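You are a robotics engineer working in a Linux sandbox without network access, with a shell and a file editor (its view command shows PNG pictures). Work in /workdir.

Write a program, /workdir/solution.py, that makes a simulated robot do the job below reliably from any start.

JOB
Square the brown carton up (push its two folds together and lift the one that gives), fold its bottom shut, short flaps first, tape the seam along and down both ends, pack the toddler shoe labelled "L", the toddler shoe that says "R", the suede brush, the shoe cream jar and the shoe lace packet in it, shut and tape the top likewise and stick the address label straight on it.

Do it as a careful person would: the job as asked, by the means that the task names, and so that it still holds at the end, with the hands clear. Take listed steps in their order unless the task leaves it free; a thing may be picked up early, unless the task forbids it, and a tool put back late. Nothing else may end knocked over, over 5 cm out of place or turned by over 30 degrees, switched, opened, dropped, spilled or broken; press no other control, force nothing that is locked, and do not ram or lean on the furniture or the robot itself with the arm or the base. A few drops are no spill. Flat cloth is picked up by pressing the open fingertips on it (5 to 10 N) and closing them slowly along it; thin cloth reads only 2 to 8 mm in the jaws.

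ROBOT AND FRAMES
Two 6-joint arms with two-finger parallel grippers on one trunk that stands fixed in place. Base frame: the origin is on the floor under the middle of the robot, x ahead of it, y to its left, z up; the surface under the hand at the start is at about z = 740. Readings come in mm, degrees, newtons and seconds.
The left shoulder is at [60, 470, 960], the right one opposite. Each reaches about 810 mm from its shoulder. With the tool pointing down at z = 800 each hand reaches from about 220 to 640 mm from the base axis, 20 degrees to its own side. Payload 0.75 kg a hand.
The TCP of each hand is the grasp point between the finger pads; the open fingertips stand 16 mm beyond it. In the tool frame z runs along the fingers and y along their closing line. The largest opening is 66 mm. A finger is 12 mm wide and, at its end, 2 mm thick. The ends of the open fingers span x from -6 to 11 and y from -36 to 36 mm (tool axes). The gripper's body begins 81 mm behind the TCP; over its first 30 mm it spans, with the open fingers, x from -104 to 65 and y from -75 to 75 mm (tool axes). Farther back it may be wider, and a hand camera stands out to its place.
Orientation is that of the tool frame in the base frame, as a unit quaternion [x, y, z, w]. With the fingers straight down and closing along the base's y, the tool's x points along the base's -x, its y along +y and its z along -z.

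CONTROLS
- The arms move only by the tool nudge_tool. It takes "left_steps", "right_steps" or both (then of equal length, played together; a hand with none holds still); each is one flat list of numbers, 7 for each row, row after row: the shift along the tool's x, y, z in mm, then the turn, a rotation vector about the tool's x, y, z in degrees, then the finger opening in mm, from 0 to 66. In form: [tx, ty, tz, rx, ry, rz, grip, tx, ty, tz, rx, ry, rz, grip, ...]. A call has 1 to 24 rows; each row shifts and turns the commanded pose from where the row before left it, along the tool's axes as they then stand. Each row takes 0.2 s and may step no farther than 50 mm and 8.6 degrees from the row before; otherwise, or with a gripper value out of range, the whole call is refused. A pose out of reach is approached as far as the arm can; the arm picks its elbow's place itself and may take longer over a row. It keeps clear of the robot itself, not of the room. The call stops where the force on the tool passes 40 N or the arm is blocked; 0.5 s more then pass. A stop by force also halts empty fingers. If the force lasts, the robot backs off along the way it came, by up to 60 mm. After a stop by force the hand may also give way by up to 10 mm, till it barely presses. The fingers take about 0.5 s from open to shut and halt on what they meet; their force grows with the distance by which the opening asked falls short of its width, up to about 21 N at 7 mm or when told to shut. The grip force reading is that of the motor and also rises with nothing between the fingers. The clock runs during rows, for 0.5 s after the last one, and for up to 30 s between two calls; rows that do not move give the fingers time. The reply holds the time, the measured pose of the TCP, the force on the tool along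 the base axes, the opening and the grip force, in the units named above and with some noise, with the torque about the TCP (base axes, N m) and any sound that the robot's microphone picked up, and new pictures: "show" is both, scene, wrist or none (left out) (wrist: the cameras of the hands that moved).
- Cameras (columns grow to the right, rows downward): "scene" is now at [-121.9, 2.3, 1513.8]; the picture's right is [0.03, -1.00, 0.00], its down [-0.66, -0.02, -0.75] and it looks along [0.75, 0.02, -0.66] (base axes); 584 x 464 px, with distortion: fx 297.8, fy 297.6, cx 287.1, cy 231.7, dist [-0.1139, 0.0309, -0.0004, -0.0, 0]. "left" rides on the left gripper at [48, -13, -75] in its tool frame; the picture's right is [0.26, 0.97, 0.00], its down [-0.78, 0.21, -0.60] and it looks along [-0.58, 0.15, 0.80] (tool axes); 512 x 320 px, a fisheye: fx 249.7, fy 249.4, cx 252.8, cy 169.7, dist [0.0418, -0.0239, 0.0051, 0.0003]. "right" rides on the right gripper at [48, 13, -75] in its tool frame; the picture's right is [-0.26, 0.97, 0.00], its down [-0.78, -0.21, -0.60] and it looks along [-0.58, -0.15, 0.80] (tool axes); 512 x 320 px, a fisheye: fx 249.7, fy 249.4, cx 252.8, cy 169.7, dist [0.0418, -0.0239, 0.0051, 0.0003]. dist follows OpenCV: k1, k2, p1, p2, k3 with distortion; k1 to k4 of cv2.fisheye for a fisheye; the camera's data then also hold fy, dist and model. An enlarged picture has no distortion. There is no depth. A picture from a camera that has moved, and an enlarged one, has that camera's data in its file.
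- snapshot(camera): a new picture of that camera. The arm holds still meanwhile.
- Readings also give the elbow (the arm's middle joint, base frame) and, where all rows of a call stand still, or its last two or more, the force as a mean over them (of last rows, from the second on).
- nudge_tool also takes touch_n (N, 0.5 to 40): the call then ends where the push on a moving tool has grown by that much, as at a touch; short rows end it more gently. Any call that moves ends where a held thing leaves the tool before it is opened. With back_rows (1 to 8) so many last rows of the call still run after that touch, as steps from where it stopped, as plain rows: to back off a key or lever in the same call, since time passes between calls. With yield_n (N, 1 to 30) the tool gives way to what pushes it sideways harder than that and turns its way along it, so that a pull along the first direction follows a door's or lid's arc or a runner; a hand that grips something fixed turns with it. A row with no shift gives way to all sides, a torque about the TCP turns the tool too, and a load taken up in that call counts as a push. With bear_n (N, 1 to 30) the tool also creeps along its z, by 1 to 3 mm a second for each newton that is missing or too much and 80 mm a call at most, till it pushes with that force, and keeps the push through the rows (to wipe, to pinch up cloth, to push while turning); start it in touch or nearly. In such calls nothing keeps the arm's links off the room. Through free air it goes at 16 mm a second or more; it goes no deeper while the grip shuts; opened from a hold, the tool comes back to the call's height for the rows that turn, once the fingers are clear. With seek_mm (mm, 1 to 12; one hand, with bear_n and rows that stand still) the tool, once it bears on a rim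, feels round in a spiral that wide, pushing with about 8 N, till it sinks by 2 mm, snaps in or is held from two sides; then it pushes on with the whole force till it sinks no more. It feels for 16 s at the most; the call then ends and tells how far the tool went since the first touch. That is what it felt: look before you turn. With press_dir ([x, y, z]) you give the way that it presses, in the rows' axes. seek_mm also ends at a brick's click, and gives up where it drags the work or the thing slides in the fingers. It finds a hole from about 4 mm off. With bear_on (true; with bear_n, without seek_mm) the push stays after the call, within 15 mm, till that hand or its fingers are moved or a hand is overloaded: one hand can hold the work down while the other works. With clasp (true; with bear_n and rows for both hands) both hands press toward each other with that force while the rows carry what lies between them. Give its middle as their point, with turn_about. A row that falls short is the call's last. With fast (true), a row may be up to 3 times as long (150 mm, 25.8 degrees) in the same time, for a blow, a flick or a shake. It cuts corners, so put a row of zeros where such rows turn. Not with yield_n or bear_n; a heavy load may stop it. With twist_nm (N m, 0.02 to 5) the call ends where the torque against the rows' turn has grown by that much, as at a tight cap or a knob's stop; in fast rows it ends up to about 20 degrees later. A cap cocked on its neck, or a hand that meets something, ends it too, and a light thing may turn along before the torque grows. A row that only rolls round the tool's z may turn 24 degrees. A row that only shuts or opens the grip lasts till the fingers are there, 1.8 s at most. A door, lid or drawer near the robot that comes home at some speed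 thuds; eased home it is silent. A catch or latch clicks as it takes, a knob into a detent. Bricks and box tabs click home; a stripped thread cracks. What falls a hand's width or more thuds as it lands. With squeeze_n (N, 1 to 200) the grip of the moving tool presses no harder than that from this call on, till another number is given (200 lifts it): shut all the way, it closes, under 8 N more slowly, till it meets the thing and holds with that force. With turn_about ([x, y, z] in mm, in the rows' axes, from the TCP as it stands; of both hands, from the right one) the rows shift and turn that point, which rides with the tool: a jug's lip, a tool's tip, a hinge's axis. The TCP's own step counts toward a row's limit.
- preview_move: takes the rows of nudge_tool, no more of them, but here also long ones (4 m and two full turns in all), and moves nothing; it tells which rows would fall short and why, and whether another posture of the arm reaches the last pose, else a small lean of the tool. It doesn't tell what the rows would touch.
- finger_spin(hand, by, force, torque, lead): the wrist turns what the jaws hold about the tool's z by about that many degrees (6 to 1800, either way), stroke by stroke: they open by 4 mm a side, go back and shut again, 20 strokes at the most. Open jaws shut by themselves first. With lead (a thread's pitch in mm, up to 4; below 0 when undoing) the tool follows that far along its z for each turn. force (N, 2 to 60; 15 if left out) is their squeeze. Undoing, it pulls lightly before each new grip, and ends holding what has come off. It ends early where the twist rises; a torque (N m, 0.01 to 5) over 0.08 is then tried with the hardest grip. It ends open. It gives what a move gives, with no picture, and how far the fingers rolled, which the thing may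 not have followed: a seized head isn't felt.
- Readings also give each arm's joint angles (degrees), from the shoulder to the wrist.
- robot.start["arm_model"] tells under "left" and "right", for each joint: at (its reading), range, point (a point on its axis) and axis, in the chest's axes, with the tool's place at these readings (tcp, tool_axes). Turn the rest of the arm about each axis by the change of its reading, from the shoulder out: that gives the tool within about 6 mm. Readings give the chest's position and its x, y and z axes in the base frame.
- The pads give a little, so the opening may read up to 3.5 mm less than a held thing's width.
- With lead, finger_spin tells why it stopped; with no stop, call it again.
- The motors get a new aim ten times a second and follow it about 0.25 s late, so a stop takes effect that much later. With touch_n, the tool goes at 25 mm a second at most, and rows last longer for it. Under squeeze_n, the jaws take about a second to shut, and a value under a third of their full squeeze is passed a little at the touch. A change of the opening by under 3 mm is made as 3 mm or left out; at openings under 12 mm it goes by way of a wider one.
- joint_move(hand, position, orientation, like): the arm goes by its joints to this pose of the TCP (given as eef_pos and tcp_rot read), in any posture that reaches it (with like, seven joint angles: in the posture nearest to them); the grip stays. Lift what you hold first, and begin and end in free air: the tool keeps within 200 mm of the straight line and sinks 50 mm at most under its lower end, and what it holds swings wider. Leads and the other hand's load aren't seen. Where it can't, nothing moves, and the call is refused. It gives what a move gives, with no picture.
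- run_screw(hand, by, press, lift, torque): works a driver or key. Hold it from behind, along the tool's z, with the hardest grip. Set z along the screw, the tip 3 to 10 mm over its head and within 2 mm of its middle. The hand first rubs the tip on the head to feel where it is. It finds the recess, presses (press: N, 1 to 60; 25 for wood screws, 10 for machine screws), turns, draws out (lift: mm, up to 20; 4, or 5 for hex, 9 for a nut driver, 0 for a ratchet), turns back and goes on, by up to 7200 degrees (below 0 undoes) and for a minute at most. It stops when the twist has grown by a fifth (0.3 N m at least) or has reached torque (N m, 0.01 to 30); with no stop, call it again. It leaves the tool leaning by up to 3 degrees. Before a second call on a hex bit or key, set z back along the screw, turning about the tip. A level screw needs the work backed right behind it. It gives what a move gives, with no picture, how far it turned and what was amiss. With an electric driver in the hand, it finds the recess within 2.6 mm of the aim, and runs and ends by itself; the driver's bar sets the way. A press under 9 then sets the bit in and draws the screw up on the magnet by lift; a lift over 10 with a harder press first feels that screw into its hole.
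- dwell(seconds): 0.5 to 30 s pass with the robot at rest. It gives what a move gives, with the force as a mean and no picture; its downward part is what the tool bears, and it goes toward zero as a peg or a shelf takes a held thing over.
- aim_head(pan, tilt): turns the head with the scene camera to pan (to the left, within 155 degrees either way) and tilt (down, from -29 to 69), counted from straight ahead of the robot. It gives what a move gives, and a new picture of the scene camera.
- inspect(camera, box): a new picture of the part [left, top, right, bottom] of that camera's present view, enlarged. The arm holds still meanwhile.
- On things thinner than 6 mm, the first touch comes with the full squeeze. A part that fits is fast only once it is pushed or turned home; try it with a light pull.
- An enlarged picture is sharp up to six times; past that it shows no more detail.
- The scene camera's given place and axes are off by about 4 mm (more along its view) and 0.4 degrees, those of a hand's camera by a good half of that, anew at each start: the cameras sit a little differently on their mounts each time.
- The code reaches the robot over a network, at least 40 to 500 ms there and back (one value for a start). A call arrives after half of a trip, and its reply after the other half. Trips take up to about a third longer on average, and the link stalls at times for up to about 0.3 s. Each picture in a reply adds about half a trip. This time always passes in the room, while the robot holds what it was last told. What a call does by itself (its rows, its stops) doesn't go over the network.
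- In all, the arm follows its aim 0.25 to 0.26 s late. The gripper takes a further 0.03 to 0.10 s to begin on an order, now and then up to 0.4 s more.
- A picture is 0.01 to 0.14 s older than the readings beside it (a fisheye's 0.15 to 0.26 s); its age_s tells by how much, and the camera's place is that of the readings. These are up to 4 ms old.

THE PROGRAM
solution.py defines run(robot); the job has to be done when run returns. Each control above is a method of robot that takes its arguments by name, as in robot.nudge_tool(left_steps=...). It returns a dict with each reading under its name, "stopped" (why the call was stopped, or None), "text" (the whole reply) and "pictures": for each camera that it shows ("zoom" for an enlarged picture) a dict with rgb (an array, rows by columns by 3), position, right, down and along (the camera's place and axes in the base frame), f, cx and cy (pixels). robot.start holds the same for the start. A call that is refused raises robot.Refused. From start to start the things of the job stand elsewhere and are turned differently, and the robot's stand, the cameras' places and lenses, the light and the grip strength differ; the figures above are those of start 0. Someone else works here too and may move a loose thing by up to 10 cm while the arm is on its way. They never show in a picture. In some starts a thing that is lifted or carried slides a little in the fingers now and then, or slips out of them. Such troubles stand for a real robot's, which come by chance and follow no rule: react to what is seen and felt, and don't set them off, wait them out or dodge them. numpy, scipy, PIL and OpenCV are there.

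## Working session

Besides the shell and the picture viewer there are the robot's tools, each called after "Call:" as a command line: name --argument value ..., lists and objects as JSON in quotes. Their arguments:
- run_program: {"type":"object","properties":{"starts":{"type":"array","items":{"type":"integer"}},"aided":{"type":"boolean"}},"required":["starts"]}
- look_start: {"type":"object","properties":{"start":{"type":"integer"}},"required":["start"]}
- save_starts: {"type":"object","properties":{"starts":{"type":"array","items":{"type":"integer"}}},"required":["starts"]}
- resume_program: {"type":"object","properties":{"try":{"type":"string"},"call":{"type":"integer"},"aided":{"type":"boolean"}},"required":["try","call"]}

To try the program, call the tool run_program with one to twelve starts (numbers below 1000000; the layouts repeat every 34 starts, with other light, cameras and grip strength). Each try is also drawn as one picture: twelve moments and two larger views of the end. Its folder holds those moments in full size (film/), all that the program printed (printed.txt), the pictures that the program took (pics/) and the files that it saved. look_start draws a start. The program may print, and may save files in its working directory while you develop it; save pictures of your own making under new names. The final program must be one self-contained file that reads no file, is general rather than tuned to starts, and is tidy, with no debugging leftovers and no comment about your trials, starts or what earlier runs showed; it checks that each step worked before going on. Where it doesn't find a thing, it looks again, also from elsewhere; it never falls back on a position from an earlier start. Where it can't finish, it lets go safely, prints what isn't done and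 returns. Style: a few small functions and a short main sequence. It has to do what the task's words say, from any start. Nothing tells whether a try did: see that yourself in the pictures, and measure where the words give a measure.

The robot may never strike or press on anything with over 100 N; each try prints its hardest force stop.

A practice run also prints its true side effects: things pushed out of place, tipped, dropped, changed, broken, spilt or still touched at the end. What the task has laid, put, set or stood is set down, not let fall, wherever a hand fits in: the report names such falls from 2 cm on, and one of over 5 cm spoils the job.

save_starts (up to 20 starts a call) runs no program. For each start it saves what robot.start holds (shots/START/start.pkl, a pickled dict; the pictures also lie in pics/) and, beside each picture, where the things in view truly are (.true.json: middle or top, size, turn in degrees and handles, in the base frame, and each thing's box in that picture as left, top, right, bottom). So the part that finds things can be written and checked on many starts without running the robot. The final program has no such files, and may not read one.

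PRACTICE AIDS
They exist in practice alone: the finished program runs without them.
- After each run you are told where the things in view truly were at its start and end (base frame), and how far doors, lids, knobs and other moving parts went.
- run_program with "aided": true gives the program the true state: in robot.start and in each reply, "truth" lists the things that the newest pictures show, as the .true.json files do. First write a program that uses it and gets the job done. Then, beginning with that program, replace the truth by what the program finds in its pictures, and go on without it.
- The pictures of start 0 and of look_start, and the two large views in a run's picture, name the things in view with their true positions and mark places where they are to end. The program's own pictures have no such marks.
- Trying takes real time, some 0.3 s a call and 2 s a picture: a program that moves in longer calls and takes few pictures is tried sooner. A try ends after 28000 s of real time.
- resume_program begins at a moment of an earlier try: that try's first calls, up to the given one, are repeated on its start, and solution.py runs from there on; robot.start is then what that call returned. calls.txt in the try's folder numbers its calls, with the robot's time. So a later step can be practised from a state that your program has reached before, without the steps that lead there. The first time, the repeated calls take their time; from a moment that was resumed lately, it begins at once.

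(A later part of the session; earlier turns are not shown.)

```bash
cd /workdir && cat src/a_kin.py src/b_rig.py
```

```text
"""Squares a flat carton up, shuts and tapes its bottom, packs it, shuts and tapes its top and labels it.

Lengths are in mm and angles in degrees; a pose is a 4 x 4 matrix in the base frame.
"""
from contextlib import contextmanager, suppress
from copy import copy
from functools import cache
from itertools import dropwhile, product

import cv2
import numpy as np
from scipy.ndimage import map_coordinates
from scipy.spatial.transform import Rotation


class Trouble(Exception):
    """A step did not go as it should."""


def expect(holds, otherwise):
    if not holds:
        raise Trouble(otherwise)


@contextmanager
def or_else(undo):
    """Undoes a step that meets trouble, as far as that can be done."""
    try:
        yield
    except Trouble:
        for _ in range(3):
            with suppress(Trouble):
                undo()
                break
        raise


# ---------------------------------------------------------------- geometry

TABLE = 740.0
AHEAD, LEFT, UP = np.eye(3)


def vec(*a):
    return np.array(a, float)


def size(v):
    return float(np.linalg.norm(v))


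def sin(degrees):
    return np.sin(np.radians(degrees))


def cos(degrees):
    return np.cos(np.radians(degrees))


def wrap(degrees, period=360):
    return (degrees + period / 2) % period - period / 2


def bearing(v):
    return np.degrees(np.arctan2(v[1], v[0]))


def from_rotvec(v):
    return cv2.Rodrigues(np.radians(np.asarray(v, float)))[0]


def rotvec(m):
    return Rotation.from_matrix(m).as_rotvec(degrees=True)


def pose(p=(0, 0, 0), r=None):
    t = np.eye(4)
    t[:3, 3] = p
    if r is not None:
        t[:3, :3] = r
    return t


def move_by(x=0, y=0, z=0):
    return pose((x, y, z))


def turn(axis, degrees):
    return pose(r=from_rotvec(axis * degrees))


def spot(x, y, yaw, height=0):
    return pose((x, y, TABLE + height)) @ turn(UP, yaw)


def yaw_of(t):
    return bearing(t[:3, 0])


def inv(t):
    return pose(-t[:3, :3].T @ t[:3, 3], t[:3, :3].T)


def at(t, p):
    return np.asarray(p, float) @ t[:3, :3].T + t[:3, 3]


def shifted(t, d):
    return pose(t[:3, 3] + d, t[:3, :3])


def raised(t, d):
    return shifted(t, UP * d)


def back(t, d):
    return t @ move_by(z=-d)


def gap(a, b):
    return size(a[:3, 3] - b[:3, 3])


def twist(a, b):
    return rotvec(a[:3, :3].T @ b[:3, :3])


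def blend(a, b, s):
    return pose(a[:3, 3] + s * (b[:3, 3] - a[:3, 3]), a[:3, :3] @ from_rotvec(s * twist(a, b)))


def densely(poses, n=3):
    return [blend(a, b, s) for a, b in zip(poses, poses[1:]) for s in np.arange(n) / n] + [poses[-1]]


def point(tip, az, el, roll=0):
    """The TCP pose with the fingertips at tip, pointing to azimuth az and el below the level.

    At roll 0 the fingers close level and the hand camera is underneath."""
    return back(pose(tip) @ turn(UP, az) @ turn(LEFT, el + 90) @ turn(UP, roll), 16)


def box(frame, low, high):
    low, high = vec(*low), vec(*high)
    return frame @ pose((low + high) / 2), abs(high - low) / 2


def shell(low, high, step=28):
    """Points on the faces of a box."""
    grid = [np.linspace(a, b, 2 + int(abs(b - a) / step)) for a, b in zip(low, high)]
    points = np.array(list(product(*grid)))
    return points[((points == low) | (points == high)).any(1)]


def distance(points, boxes):
    """The least distance of any of the points from any of the boxes, below zero inside one."""
    frames, halves = map(np.array, zip(*boxes))
    d = np.abs((points - frames[:, None, :3, 3]) @ frames[:, :3, :3]) - halves[:, None]
    return float((np.linalg.norm(np.maximum(d, 0), axis=2) + np.minimum(d.max(2), 0)).min())


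# ---------------------------------------------------------------- the arms' build

SIDE = {'left': 1, 'right': -1}
UPPER, FORE, HAND, BEND = 305.9, 300.0, 200.0, 11.31
LIMITS = np.array([[-175, -104, 2, -175, -105, -175], [175, 70, 178, 175, 126, 175]], float)
GRIPPER = [((-22, -75, -108), (22, 75, -81)), ((20, -26, -100), (65, 26, -70)), ((-105, -23, -150), (-20, 23, -98)),
           ((-30, -32, -225), (30, 32, -108))]
GRIPPER_POINTS = np.vstack([shell(*part) for part in GRIPPER])
STAND = box(pose(), (-300, -620, 800), (195, 620, 833))
FIXTURES = [STAND, box(pose(), (-300, -2000, 600), (2000, 2000, TABLE)), box(pose(), (-280, -60, 800), (-90, 60, 1600))]


def finger_points(side, width):
    return np.vstack([np.linspace((6 * x, side * (width / 2 + 2 * y), 16), (22 * x, side * (width / 2 + 28 * y), -65), 6)
                      for x in (-1, 1) for y in (0, 1)])


@cache
def hand_points(width):
    return np.vstack([GRIPPER_POINTS, finger_points(1, width), finger_points(-1, width)])


def shoulder(side):
    return vec(60, 470 * side, 960)


def arm_frames(side, q):
    """The frames after each joint, and the TCP last."""
    links = [pose(shoulder(side)), pose(), move_by(UPPER * sin(BEND), 0, UPPER * cos(BEND)), pose(), move_by(z=FORE), pose()]
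    frames, t = [], pose()
    for link, axis, angle in zip(links, (-side * UP, LEFT, LEFT, -side * UP, LEFT, -side * UP), q):
        t = t @ link @ turn(axis, angle)
        frames.append(t)
    return frames + [t @ move_by(z=HAND)]


def torques(side, frames, where, force):
    """What a force at that place in the tool frame does to each joint, in N m."""
    hinges = [-side * f[:3, 2] if i in (0, 3, 5) else f[:3, 1] for i, f in enumerate(frames[:6])]
    return (hinges * np.cross([at(frames[6], where) - f[:3, 3] for f in frames[:6]], force)).sum(1) / 1000


def arm_boxes(side, q, width=66):
    f = arm_frames(side, q)
    fingers = [((-12, -width / 2 - 12, -25), (12, width / 2 + 12, 16)), ((-22, -width / 2 - 28, -81), (22, width / 2 + 28, -25))]
    return [box(f[0], (-110, -80, -130), (80, 80, 40)), box(f[1], (-30, -35, 0), (85, 35, 320)),
            box(f[2], (-35, -45, -30), (35, 45, FORE))] + [box(f[6], *part) for part in GRIPPER + fingers]


def postures(side, t):
    """The joint angles (elbow up, wrist either way) that give the TCP pose t."""
    w = t[:3, 3] - HAND * t[:3, 2] - shoulder(side)
    d = size(w)
    if not 100 < d < UPPER + FORE - 0.5:
        return []
    q1 = -side * bearing(w)
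    q2 = bearing((w[2], size(w[:2]))) - np.degrees(np.arccos((UPPER ** 2 + d * d - FORE ** 2) / (2 * UPPER * d))) - BEND
    q3 = BEND + np.degrees(np.arccos((d * d - UPPER ** 2 - FORE ** 2) / (2 * UPPER * FORE)))
    m = (turn(UP, -side * q1) @ turn(LEFT, q2 + q3)).T @ t
    q5 = np.degrees(np.arccos(np.clip(m[2, 2], -1, 1)))
    return [vec(q1, q2, q3, -side * bearing(s * m[:2, 2]), s * q5, -side * bearing((-s * m[2, 0], s * m[2, 1]))) for s in (1, -1)]


def nearest(qs, near):
    return min((near + wrap(q - near) for q in qs), key=lambda q: np.abs(q - near).sum())


def joint_room(q):
    return float(np.min(np.minimum(q - LIMITS[0], LIMITS[1] - q)))


def tracks(side, path):
    """For each wrist posture: the least room to a limit or a singular posture along the path, and its joint angles."""
    choices = [postures(side, t) for t in path]
    found = []
    for track in np.unwrap(choices, axis=0, period=360).transpose(1, 0, 2) if all(choices) else []:
        jump = np.abs(np.diff(track, axis=0, prepend=track[:1])).max()
        found.append((min(joint_room(track), track[:, 2].min() - 35, np.abs(track[:, 4]).min() - 5, 90 - jump), track))
    return found


def room(side, path):
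    return max((r for r, _ in tracks(side, path)), default=-99)


# ---------------------------------------------------------------- moving the arms

class Arm:
    """One arm: what it reads, what it was told, and how its true pose differs from the reading."""

    def __init__(self, hand, reply):
        self.hand, self.side = hand, SIDE[hand]
        self.zero, self.shift, self.mount = np.zeros(6), np.zeros(3), pose()
        self.drag, self.trim = np.zeros(6), np.zeros(6)
        self.grip, self.burden, self.cargo = 66.0, np.zeros(4), np.zeros((0, 3))
        self.read(reply)
        self.rebase()

    def read(self, reply):
        self.raw = pose(reply[self.hand + '_eef_pos'], Rotation.from_quat(reply[self.hand + '_tcp_rot']).as_matrix())
        self.joints = np.delete(reply[self.hand + '_joint angles'], 2)
        self.width = reply[self.hand + '_gripper_width']

    def rebase(self):
        self.sent, self.aim, self.q = self.raw, self.tcp, self.joints.copy()

    def error(self, q):
        """What turns a pose as read at the joint angles q into the true one."""
        return shifted(arm_frames(self.side, q + self.zero)[-1], self.shift) @ inv(arm_frames(self.side, q)[-1])

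    @property
    def tcp(self):
        return self.error(self.joints) @ self.raw

    def solve(self, t):
        qs = [q - self.zero for q in postures(self.side, shifted(t, -self.shift))]
        if not qs or joint_room(nearest(qs, self.q)) < 0:
            raise Trouble(f'a place is out of reach of the {self.hand} arm')
        return nearest(qs, self.q)

    def whirls(self, t):
        """Whether the step to t turns a joint too far for one row, as it does near a straight wrist."""
        return np.abs(self.solve(t) - self.q).max() > 16 and gap(self.aim, t) + size(twist(self.aim, t)) > 0.5

    def lead(self, t):
        """The pose to ask for so that the soft joints, with their friction and load, come to rest at t."""
        q = self.solve(t)
        self.drag = np.clip(self.drag + (q - self.q) / 0.4, -1, 1)
        self.trim = self.trim * np.exp(-np.abs(q - self.q).max() / 15)
        self.q, self.aim = q, t
        f = arm_frames(self.side, q)
        held = torques(self.side, f, self.burden[:3], -UP * self.burden[3])
        load = held[1] + sum(m * size(f[i][:2, 3] - f[0][:2, 3]) for i, m in ((2, 0.0085), (4, 0.0060), (6, 0.0045)))
        friction = vec(0.13, 0.58 + 0.09 * load, 0.42 + 0.15 * held[2], 0.05, 0.3, 0.15)
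        sag = vec(0, 0.28 + 0.18 * load, 0.25, 0, 0.05, 0) + held * vec(0, 0.06, 0.25, 1.2, 1.1, 5.5)
        return arm_frames(self.side, q - sag + friction * self.drag + self.trim)[-1]

    def pushing(self, t, force, where=(0, 0, 16)):
        """The pose to aim at so that the hand, held up at t, pushes with that force."""
        q = self.solve(t) + self.zero
        give = torques(self.side, arm_frames(self.side, q), where, force) * vec(0.3, 0.15, 0.2, 0.8, 0.6, 3.5)
        return shifted(arm_frames(self.side, q + give)[-1], self.shift)

    def rows_to(self, goal, n):
        rows = []
        for k in range(n, 0, -1):
            step = blend(self.sent, goal, 1 / k)
            rows.append([*(inv(self.sent) @ step)[:3, 3], *twist(self.sent, step), self.grip])
            self.sent = step
        return np.round(rows, 4).tolist()

    def clearance(self, q, blocks):
        f = arm_frames(self.side, q + self.zero)
        hand = at(f[6], np.vstack([hand_points(self.grip), self.cargo]))
        forearm = np.linspace(f[2][:3, 3], f[4][:3, 3], 7)
        return min(distance(hand, blocks + arm_boxes(self.side, q)[:2]), distance(forearm, blocks) - 45)


def route(arm, goal, blocks):
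    """Joint angles to pass through, in straight lines of joint space, so that the arm keeps clear of the blocks."""
    reach = vec(9, 9, 7, 3, 4, 2)
    span = lambda a, b: size((a - b) * reach)
    ends = [(q, arm.clearance(q, blocks) - 4) for q in (arm.joints, goal)]

    def free(a, b):
        way = np.linspace(a, b, 2 + int(span(a, b) / 25))
        way = np.random.default_rng(0).permutation(way)
        return all(arm.clearance(q, blocks) > min(35, *(c + 0.12 * span(q, e) for e, c in ends)) for q in way)

    if free(arm.joints, goal):
        return [goal]
    rng, trees = np.random.default_rng(1), ([[arm.joints]], [[goal]])
    for n in range(600):
        via = arm.joints + rng.uniform() * (goal - arm.joints) + rng.normal(0, 60 + n, 6) / reach
        via = np.clip(via, LIMITS[0] + vec(12, 12, 43, 12, 12, 12), LIMITS[1] - vec(12, 12, 40, 12, 12, 12))
        ways = [min(tree, key=lambda way: span(way[-1], via)) + [via] for tree in trees]
        joined = [free(*way[-2:]) for way in ways]
        if all(joined):
            return ways[0][1:] + ways[1][-2::-1]
        for tree, way, ok in zip(trees, ways, joined):
            tree += [way] * ok
    raise Trouble(f'the {arm.hand} arm finds no free way')


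class Rig:
    """The robot, with what is known of the things on the table."""

    def __init__(self, robot):
        self.robot = robot
        self.arms = {hand: Arm(hand, robot.start) for hand in SIDE}
        self.left, self.right = self.arms.values()
        self.head_mount, self.overview, self.heard = pose(), None, ''
        self.blocks, self.places, self.packed = {}, {}, []
        self.carton = self.leaflet = self.work = self.gun_home = self.hold = self.holder = self.labelling = None
        self.fails = 0

    @contextmanager
    def without(self, name):
        """Leaves that thing out of what is in the way."""
        kept = self.blocks.pop(name, [])
        try:
            yield
        finally:
            self.blocks.setdefault(name, kept)

    def call(self, control, **args):
        try:
            reply = getattr(self.robot, control)(**args)
        except self.robot.Refused as refusal:
            raise Trouble(f'{control} was refused: {refusal}')
        if 'left_eef_pos' in reply:
            for arm in self.arms.values():
                arm.read(reply)
        self.heard += str(reply.get('heard') or '')
        if reply.get('stopped'):
            for arm in self.arms.values():
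                arm.rebase()
            raise Trouble(reply['stopped'])
        return reply

    def move(self, speed=150, spin=40, grip=None, rest=0, touch=None, **paths):
        """Leads one hand or both through poses; grip is one opening or one for each hand."""
        paths = {self.arms[hand]: [p] if isinstance(p, np.ndarray) else p for hand, p in paths.items()}
        for arm in paths if grip is not None else []:
            arm.grip = grip[arm.hand] if isinstance(grip, dict) else grip
        steps = [[arm.aim for arm in paths]]
        for k in range(max(map(len, paths.values()))):
            legs = [(a, p[min(k, len(p) - 1)]) for a, p in zip(steps[-1], paths.values())]
            n = 1 + int(max(max(gap(a, b) / min(speed / 5, 35), size(twist(a, b)) / min(spin / 5, 6.5)) for a, b in legs) - 1e-6)
            steps += [[blend(a, b, (i + 1) / n) for a, b in legs] for i in range(n)]
        rows, steps = {arm.hand + '_steps': [] for arm in paths}, steps[1:] + steps[-1:] * rest
        try:
            while steps:
                if any(arm.whirls(t) for arm, t in zip(paths, steps[0])):
                    steps.insert(0, [blend(arm.aim, t, 0.5) for arm, t in zip(paths, steps[0])])
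                    continue
                goals = {arm: arm.lead(t) for arm, t in zip(paths, steps.pop(0))}
                n = 1 + int(max(max(gap(arm.sent, t) / 48, size(twist(arm.sent, t)) / 8.4) for arm, t in goals.items()))
                for arm, t in goals.items():
                    rows[arm.hand + '_steps'] += arm.rows_to(t, n)
        except Trouble:
            for arm in paths:
                self.swing(arm.hand, arm.joints)
            raise
        for k in range(0, len(next(iter(rows.values()))), 24):
            self.call('nudge_tool', **{name: sum(r[k:k + 24], []) for name, r in rows.items()}, **{'touch_n': touch} if touch else {})

    def settle(self, *hands, tries=2):
        """Takes out what is left between aim and pose in free air."""
        for _ in range(tries):
            off = [arm for arm in map(self.arms.get, hands) if gap(arm.tcp, arm.aim) > 1.5]
            for arm in off:
                arm.trim = arm.trim + np.clip(0.9 * (arm.q - arm.solve(arm.tcp)), -2, 2)
            if off:
                self.move(rest=1, **{arm.hand: arm.aim for arm in off})

    def jaws(self, hand, width):
        self.move(grip=width, rest=2, **{hand: self.arms[hand].aim})
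        return self.arms[hand].width

    def swing(self, hand, q):
        arm = self.arms[hand]
        arm.q, arm.trim, arm.drag = q, np.zeros(6), np.sign(np.round(q - arm.joints))
        arm.sent = arm.lead(shifted(arm_frames(arm.side, q + arm.zero)[-1], arm.shift))
        self.call('joint_move', hand=hand, position=arm.sent[:3, 3].tolist(), like=np.insert(q, 2, 0).tolist(),
                  orientation=Rotation.from_matrix(arm.sent[:3, :3]).as_quat().tolist())

    def obstacles(self, hand):
        other = self.right if hand == 'left' else self.left
        return FIXTURES + sum(self.blocks.values(), []) + arm_boxes(other.side, other.joints + other.zero, other.width)

    def go(self, hand, path, grip=None):
        """Takes the hand round all that is known to the start of the path, in the posture that suits the whole path."""
        arm = self.arms[hand]
        found = [(r, track[0] - arm.zero, track) for r, track in tracks(arm.side, [shifted(t, -arm.shift) for t in path])]
        if not found:
            raise Trouble(f'a place is out of reach of the {hand} arm')
        _, goal, _ = min(found, key=lambda f: np.abs(f[1] - arm.joints).max() + np.abs(f[2][:, 3]).mean() + 30 * max(0, 12 - f[0]))
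        start = arm.joints
        for via in route(arm, goal, self.obstacles(hand)):
            for q in straight_parts(arm.side, start, via):
                self.swing(hand, q)
            start = via
        if grip is not None:
            arm.grip = grip

    def park(self, *hands):
        for hand in hands:
            self.go(hand, [point((300, 490 * SIDE[hand], 1060), 0, 80)])

    def snap(self, hand):
        arm = self.arms[hand]
        view = View(self.call('nudge_tool', show='wrist', **{hand + '_steps': [0] * 6 + [arm.grip]})['pictures'][hand])
        view.pose = arm.error(arm.joints) @ view.given @ arm.mount
        hide_fingers(view, arm.side, arm.width)
        return view

    def zoom(self, centre, half):
        """The scene camera's view of what lies within half of centre."""
        high, wide = self.overview.rgb.shape[:2]
        reach = min(half * self.overview.f[1] / size(centre - self.overview.pose[:3, 3]), high / 2 - 1) * vec(wide / high, 1)
        middle = np.clip(self.overview.project(centre)[0], reach, (wide, high) - reach)
        view = View(self.call('inspect', camera='scene', box=[int(v) for v in (*middle - reach, *middle + reach)])['pictures']['zoom'])
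        view.pose = view.given @ self.head_mount
        for arm in self.arms.values():
            for frame, half in arm_boxes(arm.side, arm.joints + arm.zero, arm.width):
                view.hide(at(frame, shell(-half - 4, half + 4, 999)))
        return view


def straight_parts(side, a, b):
    """Splits a joint move till the tool keeps near the straight line of each part, as joint_move demands."""
    way = np.array([arm_frames(side, q)[-1][:3, 3] for q in np.linspace(a, b, 7)])
    if np.linalg.norm(way - np.linspace(way[0], way[-1], 7), axis=1).max() < 150 and way[:, 2].min() > way[[0, -1], 2].min() - 30:
        return [b]
    return straight_parts(side, a, (a + b) / 2) + straight_parts(side, (a + b) / 2, b)
```

```bash
cd /workdir && cat src/h_tape.py src/f_track.py src/j_plan.py
```

```text
# ---------------------------------------------------------------- the tape gun

GUN_HIGH, ROLLER, GUN_LEAN = 29, vec(142, -51.5, -1), 55
GUN_POINTS = np.vstack([prism(circle(36, 7.5, 55), -25, 25), prism(circle(*ROLLER[:2], 11), -28, 28), shell((-153, -25, -19), (-27, -5, 17))])
HANDLE = np.vstack([prism(oblong(129 - 2 * x, 19.5 - 2 * y, -88.5, -16.8), z - 17.5, 17.5 - z)
                    for x, y, z in ((0, 4, 4), (4, 0, 4), (4, 4, 0), (1.7, 1.7, 1.7))])
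OVER_FAR_END = (-150, 30, 5)
FAR_END = [(-146, -38, -8, 2), (-104, -25, -16, 5), (-76, 14, -24, 7)]
FAR_CORNER = [(-138, -3, -12), (-132, 24, 4)]
NEAR_CORNER = [(126, 4, 30, 2), (148, 8, 50)]
NEAR_END = [(145, -19, 76), (113, -19, 76, 7), (111, -25, 74, 7), (111, -33, 70, 7)]
CUT = [(140, -36, 60), (138, -36, 32), (168, -5, 25), (160, 70, 15), (60, 70, 10)]


def gun_boxes(gun):
    roll = [box(gun @ move_by(36, 7.5) @ turn(UP, a), (-52, -24, -29), (52, 24, 26)) for a in (0, 45, 90, 135)]
    return roll + [box(gun, (-153, -27, -29), (-20, -5, 18)), box(gun, (30, -63, -29), (153, -10, 29))]


def on_gun(lean=GUN_LEAN, roll=180):
    """The hand on the handle, in the gun's frame."""
    return point((-47 + 16 * cos(lean), -15, -1 - 16 * sin(lean)), 0, lean, roll)


def gun_at(work, s, h, tilt, t=0):
    """The gun with its roller s along the seam, h over it and t beside it, its nose tilted from straight down toward the far end."""
    return work @ move_by(t, s, LID + h) @ turn(AHEAD, -tilt) @ turn(UP, 180) @ turn(LEFT, 90) @ pose(-ROLLER)


def on_nose(gun, tip=0, yaw=0, pull=0):
    """The gun turned by yaw about its nose, drawn back by pull and tipped up on it."""
    nose = vec(148, -52, -GUN_HIGH)
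    return gun @ pose(nose) @ turn(UP, yaw) @ move_by(-pull) @ turn(LEFT, tip) @ pose(-nose)


def tipping(gun):
    return [on_nose(gun, a, 0, 230 * (1 - cos(a))) for a in range(0, 57, 4)]


def carrying(gun, work):
    start, end = tipping(gun)[-1], gun_at(work, *OVER_FAR_END)
    return [raised(start, 25), raised(blend(start, end, 0.5), 25), end]


def gun_round(gun, work):
    """All that the gun goes through, from the table to the near end of the seam."""
    keys = [FAR_END[0], (-105, -25, -22), (0, 0, 12), NEAR_END[1]]
    return tipping(gun) + densely(carrying(gun, work) + [gun_at(work, *key) for key in keys])


def shifting(gun, goal):
    """The hand's way as it draws the gun over the table on its nose."""
    way = [gun] + [on_nose(t, 3) for t in densely([gun, goal], 5)] + [goal]
    return [t @ on_gun(85, 0) for t in way]


def ready_place(rig, gun, work):
    """Where the gun had best lie to be picked up: where it is, unless the wrist cannot follow it from there."""
    def eases(place):
        yield room(-1, [t @ on_gun() for t in gun_round(place, work)]) + 4
        yield distance(at(place @ on_gun(), hand_points(50)), [STAND]) + 8
        yield 15 if place is gun else room(-1, shifting(gun, place)) + 4
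        way = densely([gun, place]) + tipping(place)[::2] + densely(carrying(place, work))
        yield clear_of_things(rig, np.vstack([at(t, GUN_POINTS) for t in way])) + 6
    others = [(7 + abs(yaw) / 8 + abs(pull) / 40, on_nose(gun, 0, yaw, pull)) for yaw, pull in product(range(-32, 17, 8), range(-40, 161, 40))]
    with rig.without('gun'):
        return best_place([(0, gun)] + others, eases)


def look_at_gun(rig):
    gun = raised(look_at(rig, 'right', 'gun'), GUN_HIGH)
    rig.gun_home = gun if rig.gun_home is None else rig.gun_home
    return gun


def grasp_gun(rig, way):
    """Takes the handle in a posture that suits the hand's whole way."""
    rig.go('right', [back(way[0], 90)] + way, grip=50)
    rig.move(right=back(way[0], 52))
    rig.settle('right')
    rig.move(right=way[0], speed=60)
    rig.settle('right')
    expect(17 < rig.jaws('right', 0) < 27, 'the handle of the tape gun is not in the fingers')


def let_gun_go(rig):
    rig.jaws('right', 45)
    rig.move(right=back(rig.right.aim, 100))


def shift_gun(rig, gun, goal):
    way = shifting(gun, goal)
    grasp_gun(rig, way)
    rig.move(right=way, speed=70, spin=20, rest=1)
    let_gun_go(rig)
    note(rig, 'gun', raised(goal, -GUN_HIGH))
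    return look_at_gun(rig)


def check_hold(rig):
    """Notes how the hand holds the gun, by the outlines of handle, hub and roll in its camera: the handle slides and pivots."""
    view, before = rig.snap('right'), rig.right.tcp @ inv(rig.hold)
    view.hidden[:] = 0
    r, g, b = cv2.split(cv2.GaussianBlur(view.rgb, (0, 0), 0.8) + np.float32(12))
    red, vivid = np.clip(3 * (r - g) / (r + g) - 0.4, 0, 1), np.clip(2.5 * (r - b) / (r + b) - 0.3, 0, 1)
    parts = (HANDLE, red), (prism(circle(36.5, 9, 38), 24), red), (prism(circle(36.5, 9, 55), -24, 24), vivid)
    placed = lambda z: before @ move_by(*z[:3] * (10, 2, 10) - (45, 15, 0)) @ turn(LEFT, 8 * z[3]) @ turn(UP, 5 * z[4]) @ move_by(45, 15)
    gun, fitting = fit_outlines(view, parts, placed, np.zeros(5), (14, 9, 5, 3, 2, 1.5), 3)
    expect(rig.right.width > 15 and fitting > 0.3, 'the tape gun is not in the fingers')
    rig.hold = inv(gun) @ rig.right.tcp
    return gun


def lift_gun(rig, gun, work):
    """Tips the gun up on its nose before lifting it, so that it does not pivot in the fingers."""
    rig.hold = on_gun()
    rig.move(right=[t @ rig.hold for t in tipping(gun)], speed=80, spin=25)
    rig.right.burden = vec(*at(inv(rig.hold), (25, 0, -4)), 4)
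    rig.move(right=[t @ rig.hold for t in carrying(gun, work)], speed=100, spin=30)
    check_hold(rig)


def put_gun(rig, gun, work):
    """Takes the gun off the carton, wherever it is, and sets it down nose first where it came from."""
    if rig.right.grip == 0 and rig.right.width > 15:
        above, *way = carrying(gun, work)
        t, s, h = at(inv(work) @ rig.right.aim @ inv(rig.hold), ROLLER)
        if abs(t) < 40 and h < LID + 30:
            roll(rig, work, CUT[2:] if s > 110 else [(s, 50, 15) if s > -110 else OVER_FAR_END], 90)
        rig.move(right=[t @ rig.hold for t in way[::-1] * int(abs(t) < 40) + [above]], speed=120, spin=35)
        with suppress(Trouble):
            check_hold(rig)
        rig.move(right=above @ rig.hold)
        rig.settle('right')
        rig.move(right=tipping(gun)[-1] @ rig.hold, speed=50)
        rig.right.burden = np.zeros(4)
        rig.move(right=[t @ rig.hold for t in tipping(gun)[::-1]], speed=80, spin=25, rest=1)
    rig.right.burden = np.zeros(4)
    let_gun_go(rig)


def take_gun(rig, work):
    """Picks the gun up and gives the place that it came from."""
    gun = look_at_gun(rig)
    ready = ready_place(rig, gun, work)
    if ready is not gun:
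        gun = shift_gun(rig, gun, ready)
    grasp_gun(rig, [t @ on_gun() for t in gun_round(gun, work)])
    with or_else(lambda: put_gun(rig, gun, work)):
        lift_gun(rig, gun, work)
        expect(at(rig.hold, (0, 0, 16))[2] < -7 + 2 * rig.fails, 'the tape gun has slid toward the fingertips')
    return gun


def roll(rig, work, keys, speed=40, force=0):
    way = [rig.right.pushing(gun_at(work, *key) @ rig.hold, -force * UP, at(inv(rig.hold), ROLLER)) for key in keys]
    rig.move(right=way, speed=speed, spin=25, rest=1)


def roll_tape(rig, work):
    """Rolls the tape up the far end, along the seam and down the near end, and tears it off over the blade."""
    beside = lambda h: work @ point((55, -10, LID + h), 185, 30, 180)
    roll(rig, work, FAR_END[:1], 80)
    rig.settle('right')
    roll(rig, work, FAR_END[1:], 35)
    roll(rig, work, FAR_CORNER, 60)
    check_hold(rig)
    roll(rig, work, [(-106, 19, 11)], 60)
    roll(rig, work, [(s, 11, 12, 4) for s in (-105, -75, -45, -15)], force=13)
    rig.move(left=[raised(rig.left.aim, 35), beside(25)])
    rig.move(left=beside(-14), speed=40)
    roll(rig, work, [(s, 11, 12, 4) for s in (15, 45, 75, 110)], force=13)
    roll(rig, work, NEAR_CORNER, 60)
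    check_hold(rig)
    roll(rig, work, NEAR_END[:1], 60)
    roll(rig, work, NEAR_END[1:], 35)
    roll(rig, work, CUT[:2], 50)
    roll(rig, work, CUT[2:], 90)
    rig.move(left=[beside(40), shifted(beside(120), 140 * work[:3, 0])])


def tape_contrasts(view, face, stations):
    """How much the middle of a face differs in colour from its sides, at these stations along it."""
    channels = cv2.split(np.log(cv2.GaussianBlur(view.rgb, (0, 0), 0.8) + np.float32(10)))
    patch = lambda s, t: np.median([view.sample(c, view.project(at(face, shell((t - 6, s - 3, 0), (t + 6, s + 3, 0), 3)))) for c in channels], axis=1)
    return vec(*(np.fmin(*(size(patch(s, 11 * side) - patch(s, 40 * side)) for side in (1, -1))) for s in stations))


def tape_on(rig):
    """Whether tape shows down both ends and along the seam; there, glare may hide a short stretch."""
    lid = rig.carton.frame @ move_by(z=LID)
    near, far = (lid @ turn(UP, a) @ move_by(y=123.5) @ turn(AHEAD, -90) for a in (0, 180))
    view = rig.zoom(lid[:3, 3], 170)
    rig.go('right', [peering(-1, at(far, (0, 20, 0)), 160, lid @ point((0, 0, 0), 25, 50, -90))], grip=66)
    ends = np.r_[tape_contrasts(view, near, (12, 30)), tape_contrasts(rig.snap('right'), far, (12, 30))]
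    return not (ends < 0.16).any() and (tape_contrasts(view, lid, range(108, -109, -18)) < 0.12).sum() < 4


# ---------------------------------------------------------------- keeping track of what is where

WANTED = {'left': ('shoe', 'other shoe', 'brush', 'jar', 'packet'), 'right': ('gun', 'label')}
AREAS = {'left': (250, 850, 0, 650), 'right': (280, 720, -650, -80)}
LOOKOUTS = (470, 470), (560, 250), (680, 420), (340, 300), (620, 100)
SURE = {'shoe': 0.25, 'brush': 0.38, 'packet': 0.25, 'jar': 0.3, 'gun': 0.13, 'label': 0.35}


def kind_of(name):
    return name.split()[-1]


def note(rig, name, place=None):
    """Keeps where a thing lies; without a place, forgets it."""
    rig.places.pop(name, None), rig.blocks.pop(name, None)
    if place is not None:
        rig.places[name] = place
        rig.blocks[name] = (gun_boxes(raised(place, GUN_HIGH)) if name == 'gun' else
                            [box(place, (-57, -52, 0), (90, 52, 78))] if name == 'label' else [thing_box(kind_of(name), place)])


def sightings(rig, view, kind, window):
    """The poses of things of that kind on the table; what is in the carton or drawn on the leaflet does not count."""
    view.hide(corners(rig.carton.boxes()))
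    view.hide(at(rig.leaflet, shell((10, -205, 10), (60, 205, 290), 999)))
    return [place for sure, place in find(view, kind, window) if sure > SURE[kind]]


def take_stock(rig, view, names, window):
    """Notes each thing seen under the name of the nearest one known."""
    for kind in dict.fromkeys(map(kind_of, names)):
        free = [name for name in names if kind_of(name) == kind]
        for place in sightings(rig, view, kind, window)[:len(free)]:
            name = min(free, key=lambda name: gap(rig.places[name], place) if name in rig.places else 40)
            free.remove(name)
            note(rig, name, place)


def viewpoint(side, target, far):
    """A pose with room to spare from which the hand's camera sees the target."""
    views = (looking(side, target, far, 0, el, roll) for el in (70, 55, 40) for roll in (140, 90, 0))
    return max(views, key=lambda t: min(room(side, [t]), 12))


def look_round(rig, hand):
    """Looks for the things on that side with the scene camera, and for those still missing with the hand's camera."""
    side, window = SIDE[hand], AREAS[hand]
    names = [name for name in WANTED[hand] if name not in rig.packed]
    missing = lambda: [name for name in names if name not in rig.places]
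    take_stock(rig, rig.zoom(vec(np.mean(window[:2]), np.mean(window[2:]), TABLE + 30), 300), names, window)
    for x, y in LOOKOUTS:
        if missing():
            with suppress(Trouble):
                rig.go(hand, [viewpoint(side, vec(x, y * side, TABLE), 340)])
                take_stock(rig, rig.snap(hand), names, window)
    expect(not missing(), f'not to be found: {", ".join(missing())}')


def look_closely(rig, hand, name):
    """The pose of a thing as the hand's camera sees it, which has to be about where it was."""
    was = rig.places[name]
    x, y = was[:2, 3]
    place = min(sightings(rig, rig.snap(hand), kind_of(name), (x - 120, x + 120, y - 120, y + 120)), key=lambda t: gap(t, was), default=None)
    note(rig, name, place)
    expect(place is not None and gap(place, was) < 35, f'the {name} is not where it was')
    return place


def look_at(rig, hand, name):
    """Takes the hand's camera to a thing, after looking round for it if need be, and gives its pose."""
    if name not in rig.places:
        look_round(rig, hand)
    middle = at(rig.places[name], np.vstack(SHAPES[kind_of(name)]).mean(0))
    rig.go(hand, [viewpoint(SIDE[hand], middle, 250 if name == 'gun' else 200)], grip=66)
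    return look_closely(rig, hand, name)


def note_carton(rig, carton):
    rig.carton, rig.blocks['carton'] = carton, carton.solid()
    return carton


def carton_view(rig, carton):
    """The scene camera's view of the carton without the other things, some of which are of its colour."""
    view = rig.zoom(carton.frame[:3, 3], 270)
    for name in rig.places:
        view.hide(corners(rig.blocks[name]))
    return view


def look_at_carton(rig, reach=120):
    carton = rig.carton.find(carton_view(rig, rig.carton), reach)
    expect(carton.agreement > 0.4, 'the carton is not to be seen as it should be')
    return note_carton(rig, carton)


def unmoved(rig):
    """Checks, with the hands on their way, that the carton has stayed where it was."""
    now = rig.carton.find(carton_view(rig, rig.carton), 120)
    if now.agreement > 0.5 and gap(now.frame, rig.carton.frame) > 15:
        note_carton(rig, now)
        raise Trouble('the carton has been moved')


def confirm(rig, expected, otherwise):
    """Checks that the carton has gone from its last state to the expected one."""
    view = carton_view(rig, expected)
    before, expected = rig.carton.find(view, 60), expected.find(view, 60)
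    done = expected.agreement > max(before.agreement - 0.04, 0.4)
    if done or before.agreement > 0.4:
        note_carton(rig, expected if done else before)
    expect(done, otherwise)


def confirm_flaps(rig, upper, otherwise):
    expected = copy(rig.carton)
    expected.upper = upper
    confirm(rig, expected, otherwise)


# ---------------------------------------------------------------- where to work

def clear_of_things(rig, points):
    return distance(points, sum(rig.blocks.values(), [STAND]))


def ease(rig, hand, path, width=0, hold=pose(), cargo=(), least=0):
    """The least room that this way of the hand, or of the cargo it holds, has to joint limits (degrees) and to things (mm)."""
    points = np.vstack([at(hold, hand_points(width)), np.reshape(cargo, (-1, 3))])
    return min(room(SIDE[hand], [t @ hold for t in path]), clear_of_things(rig, np.vstack([at(t, points) for t in path])) - least)


def shutting_eases(rig, work):
    """The room for each of the tightest moves that shut and tape the carton where it stands."""
    yield clear_of_things(rig, corners(panels(work, flaps(), flaps(-8, -8, -8, -8)), 25)) - 12
    yield room(-1, [gun_at(work, *key) @ on_gun() for key in FAR_END + FAR_CORNER]) - 10
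    for keys in (NEAR_CORNER + NEAR_END + CUT, [OVER_FAR_END] + FAR_END + FAR_CORNER + [(0, 0, 12)]):
        yield ease(rig, 'right', [gun_at(work, *key) for key in keys], 22, on_gun(), GUN_POINTS, -4)
    for hand, side in SIDE.items():
        yield ease(rig, hand, [on_short(work, side, a) for a in (30, 70, 124)])
        yield ease(rig, hand, [on_long_edge(work, side, a) for a in (0, 45, 90)])
    yield ease(rig, 'left', [wedge(work, 10, 60, 14), wedge(work, 0, -35)], 66)


def packing_eases(rig, work):
    for name in set(WANTED['left']) - set(rig.packed):
        yield room(1, lowering(work, kind_of(name), *slot(kind_of(name), rig.packed), 0)) + 2


def turning_eases(rig, high, low):
    for hand, side in SIDE.items():
        way = [raised(clasp(turned(high, low, a), side, a, 25 * (a % 180 == 0)), -20 * (a == 180)) for a in range(0, 181, 20)]
        yield ease(rig, hand, way, 66 * (side > 0), least=-8 * (side > 0))
    yield from shutting_eases(rig, low)
    yield from packing_eases(rig, low)


def lying_eases(rig, flat, work):
    """The room for each of the moves that square the flat carton and stand it up at the place."""
    yield clear_of_things(rig, corners([flat_box(flat), box(flat, (-137, -124, 0), (137, 124, 177))], 25)) - 5
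    yield ease(rig, 'left', [at_left_fold(flat, a, 10) for a in (0, 64, 90)], least=-6)
    yield ease(rig, 'right', [at_right_fold(flat, a, 18 * (a == 0) - 5) for a in range(0, 89, 22)], 60, least=-2)
    for hand, side in SIDE.items():
        yield ease(rig, hand, lying_short(flat, side)[::3] + lying_short(flat, side)[-1:], least=-5)
    yield ease(rig, 'left', [on_tube(flat)])
    yield ease(rig, 'left', before_flap(flat), 40)
    yield ease(rig, 'left', raising(flat, work), 0, PINCH, shell((-88, -123, -137), (88, 123, 0), 45))


def best_place(places, eases):
    """The place whose least ease, less its cost, is greatest; places are (cost, pose)."""
    best, top = None, -np.inf
    for cost, place in sorted(places, key=lambda p: p[0]):
        merit = 15 - cost
        for value in eases(place) if merit > top else ():
            merit = min(merit, value - cost)
            if merit <= top:
                break
        if merit > top:
            best, top = place, merit
    return best


def choose_work_place(rig, height, usual, eases):
    places = [(abs(x - usual[0]) / 15 + abs(y - usual[1]) / 30 + abs(yaw - 62) / 3, spot(x, y, yaw, height))
              for x, y, yaw in product(range(345, 416, 10), range(-55, 126, 15), range(46, 71, 4))]
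    with rig.without('carton'):
        return best_place(places, eases)


def choose_flat_place(rig, flat, work):
    """Where to square the carton: where it lies if there is room enough."""
    places = [(0, flat)] + [(9 + abs(x - 400) / 40 + abs(dy) / 30 + abs(yaw - yaw_of(flat)) / 10, spot(x, flat[1, 3] + dy, yaw))
                            for x, dy, yaw in product(range(370, 491, 15), range(-60, 41, 10), range(-10, 21, 5))]
    with rig.without('carton'):
        return best_place(places, lambda place: lying_eases(rig, place, work))
```

```bash
cd /workdir && cat /tmp/fl.py /tmp/fl2.py; cat tools/tv.py; cat dev/u.py dev/until.py; cat tools/l.sh; cat tools/ed.py
```

```text
exec(open('/workdir/tools/u.py').read())
for r in map(int,sys.argv[1:]):
  for d in rdirs(r):
    try: T=trace(d)
    except Exception: continue
    def st(es):
        o={}
        for e in es:
            for t in (e['r'].get('truth',[]) if e['pics'] else []):
                if t['name'].startswith('brown carton'): o.setdefault(t['name'][13:],t)
        return o
    i=[k for k,e in enumerate(T) if e['at'][-2:]==['fold_lying','move']]
    j=[k for k,e in enumerate(T) if e['at'][-2:]==['lift_fold','move']]
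    if not i or not j: continue
    j=max(k for k in j if k<i[0])-1
    a,b=st(T[j:i[0]][::-1]),st(T[i[2]:i[2]+4])
    if '' not in a or '' not in b: continue
    e=T[i[0]]; q=np.delete(e['r']['right_joint angles'],2); off=(arm_frames(-1,q)[-1]-arm_frames(-1,e['q']['right'])[-1])[:3,3]
    W=spot(*a['']['centre'][:2],a['']['yaw']+90); tcp=e['tcp']['right'] if 'tcp' in e else [x for x in T[:i[0]] if 'tcp' in x][-1]['tcp']['right']
    print(d[-11:].ljust(11),'at',a['']['centre'][:2],'turn %3d'%(b['']['yaw']-a['']['yaw']),'flap',b.get('left bottom flap',{}).get('now'),'F',np.round(e['r']['right_contact_force']).astype(int),'q3 %d'%q[2],'tips',at(inv(W)@tcp,(0,30,16)).round().astype(int),at(inv(W)@tcp,(0,-30,16)).round().astype(int))
exec(open('/workdir/tools/u.py').read())
for r in map(int,sys.argv[1:]):
  for d in rdirs(r):
    try: T=trace(d)
    except Exception: continue
    s=''; 
    for e in T:
        if e['at'][-2:]==['true_up','move']: s+=' m'
        if e['at'][-2:]==['fold_lying','move'] and not s.endswith('F'): s+=' F'
        if e.get('step') in('near','far') and e['pics']:
            t={t['name'][13:]:t for t in e['r'].get('truth',[]) if t['name'].startswith('brown carton')}
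            w=[x['now'] if 'back' not in n else 180-x['now'] for n,x in t.items() if n.endswith('wall')]
            s+=' %s/%s'%(round(w[0]-90) if w else '?', int(t['']['yaw']+90) if '' in t else '?')
    if s: print(d[-11:],s)
"""tv.py run start from to: calls with each moved hand's offset from its aim (calibrated-free), joint deviation and the truth"""
exec(open('/workdir/tools/u.py').read())
d=rdir(int(sys.argv[1]),sys.argv[2]); T=trace(d); a,b=map(int,sys.argv[3:5]); last=None
def fl(tr):
    o=[]
    for t in tr:
        if 'carton' in t['name'] and 'inside' not in t['name']:
            n=t['name'][13:].replace(' flap','').replace('back','K').replace('front','F').replace('left','L').replace('right','R').replace(' bottom','b').replace(' top','t').replace(' wall','w')
            if 'now' not in t: o.append('%s y%.0f t%s'%([int(x) for x in t['centre']],t['yaw'],t['tilt']))
            elif abs(t['now'])>=1 and n not in('Kw','Rw'): o.append('%s=%.0f'%(n,t['now']))
    return ' '.join(sorted(o))
for e in T:
    if a<=e['n']<=b:
        s='%d %s %s'%(e['n'],e['name'][:5],'/'.join(x for x in e['at'] if x not in('move','dev_main') and not x.startswith('st_'))[-22:]); r=e['r']
        for h,side in SIDE.items():
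            if h+'_eef_pos' in r and (last is None or e['n']==a or size(e['q'][h]-last['q'][h])>1e-6 or r['stopped']):
                q=np.delete(r[h+'_joint angles'],2); off=(arm_frames(side,q)[-1]-arm_frames(side,e['q'][h])[-1])[:3,3]
                s+=' |%s %s off %s F %s q3 %d q5 %d'%(h[0],e['aim'][h][:3,3].astype(int),off.round().astype(int),np.round(r[h+'_contact_force']).astype(int),q[2],q[4])
        print(s.replace('[ ','[').replace('  ',' ').replace('  ',' '),fl(r.get('truth',[])) if e['pics'] else '',r.get('heard') or '',(r.get('stopped') or '')[:90])
    last=e
# ---- the real job, with marks and errors against the truth
NAMES = {'shoe': 'toddler shoe', 'brush': 'suede brush', 'jar': 'shoe cream jar', 'packet': 'shoe lace packet', 'gun': 'red tape gun', 'label': 'address label'}
def fp(t): return '(%d %d %d)' % (t[0, 3], t[1, 3], round(yaw_of(t)))
def rig_state(g): return (g.head_mount, {h: (a.zero, a.shift, a.mount, a.joints, a.width) for h, a in g.arms.items()})
def caller(n=1): return [f.name for f in traceback.extract_stack()[:-1] if not f.name.startswith(('dev_', '<', 'run')) and f.name != 'attempt'][-n - 2:]
def dev_tagger(f):
    def dev_f(self, *a):
        v = f(self, *a); e = self.robot.trace[-1]
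        e.update(tag=caller(0)[-1], rig=rig_state(self), carton=self.carton and (type(self.carton).__name__, dict(self.carton.__dict__)), places=dict(self.places), step=STEP[0], tcp={h: a.tcp for h, a in self.arms.items()})
        return v
    return dev_f
Rig.zoom, Rig.snap = dev_tagger(Rig.zoom), dev_tagger(Rig.snap)
STEP = ['']
def fresh(): return G.robot.reply.get('truth') or []
def dev_find(f):
    def dev_g(self, view, reach):
        was = self.place; self = f(self, view, reach); T = {t['name'][13:]: t for t in fresh() if t['name'].startswith('brown carton')}; err = ''
        if '' in T:
            t = T['']; P = spot(*t['centre'][:2], yaw_of(self.place) + wrap(t['yaw'] + 90 - yaw_of(self.place), 180))
            P = P @ move_by(86.7) if type(self) is Carton and self.attitude[2, 2] > .5 else P
            d = inv(P @ move_by(y=85 * sin(getattr(self, 'shear', 0)))) @ self.place; err = np.r_[d[:2, 3], yaw_of(d)]
        odd = self.agreement < (.6 if type(self) is Carton else .5) or len(err) and max(abs(err) / (6, 6, 2)) > 1 or gap(was, self.place) > 12
        log('  !f' if odd else '   f', caller(0)[-2:], 'a %.2f' % self.agreement, fp(self.place), 'moved %d' % gap(was, self.place), 'err', err, *((self.upper.astype(int), 'sh %.1f' % self.shear) if type(self) is Carton else ()))
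        return self
    return dev_g
Carton.find, Flat.find = dev_find(Carton.find), dev_find(Flat.find)
def dev_note(f):
    def dev_g(rig, name, place=None):
        was = rig.places.get(name); f(rig, name, place); k = kind_of(name)
        ts = [spot(*t['centre'][:2], t['yaw'] + 90 * (k == 'label')) for t in fresh() if t['name'] == NAMES[k]]
        if place is not None:
            d = inv(min(ts, key=lambda t: gap(t, place))) @ place if ts else None
            err = '' if d is None else np.r_[d[:2, 3], wrap(yaw_of(d), 180) * (k != 'jar')]
            odd = len(err) and max(abs(err) / (7, 7, 6)) > 1 or was is not None and gap(was, place) > 15
            log('  !n' if odd else '   n', caller(0)[-1:], name, fp(place), 'moved %d' % gap(was, place) if was is not None else 'new', 'err', err)
    return dev_g
note = dev_note(note)
def dev_logged(f):
    def dev_g(rig, *a):
        log('   >', f.__name__, *[fp(x) if isinstance(x, np.ndarray) else x for x in a if not isinstance(x, list)]); return f(rig, *a)
    return dev_g
draw_in, slide_flat, shift_gun, pick, carry = map(dev_logged, (draw_in, slide_flat, shift_gun, pick, carry))
def dev_roll(rig, work, keys, *a, f=roll, **k):
    rig.heard = ''; f(rig, work, keys, *a, **k); HEARD.append(rig.heard.replace('rip', 'r').replace('snap', 'S').replace(', ', '') + ('(%.0f)' % rig.right.width) * (rig.right.width > 22.9))
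def dev_hold(rig, f=check_hold):
    gun = f(rig); d = on_gun() @ inv(rig.hold); HEARD.append('[%d %d %d %d]' % (*(at(d, (-45, -15, 0)) + (45, 15, 0))[::2], *rotvec(d[:3, :3])[1:])); return gun
def dev_let(rig, f=let_gun_go): f(rig); log('   ~', ' | '.join(HEARD)); HEARD.clear()
def dev_tape(*a, f=tape_contrasts): t = f(*a); log('   ~ tints', *np.nan_to_num(100 * t, nan=-1).round().astype(int)); return t
HEARD = []
roll, check_hold, let_gun_go, tape_contrasts = dev_roll, dev_hold, dev_let, dev_tape
def print(*a): log('  !!', *a)
MARKS = 'survey square near far stand shorts1 long1 shut1 tape1 flip pack1 pack2 pack3 pack4 pack5 shorts2 long2 shut2 tape2 fetch stick label home'.split()
def dev_main(g):
    for n in range(MARKS.index(FROM) + 1 if FROM else 0, MARKS.index(UNTIL) + 1):
        STEP[0] = MARKS[n]
        if not attempt(g, *(JOB + [('gun home', gun_back_home)])[n]): log('GAVE UP', MARKS[n]); break
        if MARKS[n] in ('square', 'far', 'stand', 'tape1', 'flip', 'tape2'): flaps_log(MARKS[n])
        if MARKS[n] == 'pack5': log('   in box', [(t['name'][-5:], *at(inv(g.carton.frame), t['centre']).round().astype(int).tolist(), t['tilt']) for t in g.call('aim_head', pan=0, tilt=52).get('truth', []) if t['name'] in list(NAMES.values())[:4]])
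        mark(MARKS[n])
    if UNTIL == 'home' or MARKS[n] != UNTIL: g.holder = None; withdraw(g)
UNTIL = 'home'
#!/bin/bash
# l.sh run [pattern]: the odd lines of a run's logs
W=250 /workdir/tools/lg.sh "$@" | grep -v -E "^   [fn] |^     T |^== (survey|square|near|far|shorts|long|shut|pack[1-4]|fetch|stick|end)|!f \['(_run_code|survey)'|!f \[.*'confirm'\] a 0.[0-3]" | sed -e "s/\['//g; s/'\]//g; s/', '/:/g" -e 's/  */ /g' -e 's/Trouble while trying to //' -e 's/ call / /'
def sub(p,a,b,n=1):
    s=open(p).read(); assert a in s,(p,a); open(p,'w').write(s.replace(a,b) if n==0 else s.replace(a,b,n))
def between(p,a,b,new):
    s=open(p).read(); i=s.index(a); j=s.index(b,i) if b else len(s); open(p,'w').write(s[:i]+new+s[j:])
```

```bash
cd /workdir && python3 /tmp/fl.py 91; python3 /tmp/fl2.py 91; python3 tools/tv.py 88 63 195 212
```

```text
/091_start5 at [445.0, 208.0] turn  -6 flap 44.8 F [ 1  0 23] q3 45 tips [-20 -68 203] [ -13 -122  176]
091_start28 at [433.0, 201.0] turn -19 flap 26.3 F [ -4 -10  16] q3 40 tips [-14 -71 204] [  -9 -125  177]
091_start51 at [486.0, 176.0] turn  -3 flap 49.0 F [ 4  4 23] q3 35 tips [-16 -66 202] [ -10 -119  176]
091_start52 at [446.0, 20.0] turn  -2 flap 50.4 F [-5 -6 22] q3 98 tips [-14 -68 204] [  -8 -121  177]
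091_start63 at [409.0, 229.0] turn -11 flap 39.3 F [ -5 -12  16] q3 42 tips [-14 -66 204] [ -10 -119  177]
091_start70 at [400.0, 61.0] turn  -2 flap 50.7 F [ 2  3 29] q3 97 tips [-22 -65 204] [ -15 -118  176]
/091_start5  -1/1 F -2/-5 -3/-5 m 1/-5 m 1/-5 F 0/-5
091_start28  0/1 m 4/1 m -1/1 m F 8/-18 8/-18 8/-18 8/-18 8/-18
091_start51  -2/8 m 0/8 F 1/5 0/5 F 0/5
091_start52  -1/-10 m 0/-10 F 1/-12 0/-12 F 1/-12
091_start63  -2/1 m 0/1 F 2/-10 0/-10 F 0/-10
091_start70  1/8 F 0/6 -2/6 m 1/6 F 2/7
195 nudge seam/take_gun/lift_gun |l [316 61 922] off [1 -6 15] F [-4 2 15] q3 112 q5 58 |r [517 -8 1152] off [1 2 1] F [-14 -11 -12] q3 43 q5 55   
196 nudge /check_hold/dev_f/snap Fb=90 Kb=90 Lb=90 Lw=88 Rb=90 [325, -28, 876] y-22 t90  
197 nudge roll/dev_roll/roll |r [552 -20 1077] off [2 0 -8] F [-16 -9 -8] q3 49 q5 52   
198 nudge _seam/roll_tape/settle   
199 nudge _seam/roll_tape/settle   
200 nudge roll/dev_roll/roll |r [534 -8 1105] off [11 -10 4] F [-11 -10 -9] q3 38 q5 62  rip 
201 nudge roll/dev_roll/roll |l [316 61 922] off [1 -7 16] F [0 0 3] q3 112 q5 58 |r [502 -2 1147] off [52 -14 -74] F [-15 -9 -8] q3 43 q5 57  snap stopped in row 6 (right hand): the force on the tool passed its limit at 40 N (the reading
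202 nudge roll/dev_roll/roll |l [316 55 938] off [0 0 2] F [-1 0 3] q3 112 q5 59 |r [515 -8 1154] off [37 -3 -94] F [-11 -7 -7] q3 45 q5 55   stopped in row 4 (right hand): the force on the tool passed its limit at 40 N (the reading
203 nudge roll/dev_roll/roll |l [316 54 939] off [0 0 0] F [-1 0 2] q3 112 q5 59 |r [515 -8 1154] off [ 35 1 -102] F [-8 -5 -6] q3 46 q5 54   stopped in row 4 (right hand): the force on the tool passed its limit at 40 N (the reading
204 nudge roll/dev_roll/roll |l [316 54 939] off [0 0 0] F [0 0 2] q3 112 q5 59 |r [515 -8 1154] off [ 34 2 -115] F [-2 -2 -5] q3 48 q5 52   stopped in row 4 (right hand): the force on the tool passed its limit at 40 N (the reading
205 nudge attempt/withdraw |l [326 95 985] off [1 -1 9] F [6 -6 -3] q3 114 q5 63 |r [547 -5 1038] off [1 -1 0] F [-5 -2 -4] q3 48 q5 52   
206 nudge attempt/withdraw |l [326 95 1035] off [-1 0 8] F [-1 0 -6] q3 111 q5 64   
207 joint withdraw/park/go/swing |l [297 490 1075] off [-1 -1 2] F [6 -1 2] q3 115 q5 85   
208 nudge ttempt/withdraw/let_go |l [297 490 1075] off [-2 -1 2] F [-2 0 -2] q3 115 q5 85 |r [548 -6 770] off [-5 4 267] F [5 3 0] q3 48 q5 52   stopped in row 1 (right hand): the force on the tool changed by as much as was asked; the 
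209 nudge withdraw/let_go/jaws |l [294 489 1077] off [0 0 0] F [-1 0 -2] q3 115 q5 85 |r [547 -6 1034] off [3 2 7] F [-1 -1 -4] q3 48 q5 51   
210 joint withdraw/park/go/swing |r [297 -490 1075] off [0 0 2] F [8 0 4] q3 115 q5 83   
211 inspe k_at_carton/dev_f/zoom Kb=53 Kt=1 Lb=89 Lw=88 [285, 3, 876] y-25 t90  
212 joint dev_g/carry/go/swing |l [388 222 1006] off [-1 1 -2] F [-9 2 1] q3 100 q5 93   
```

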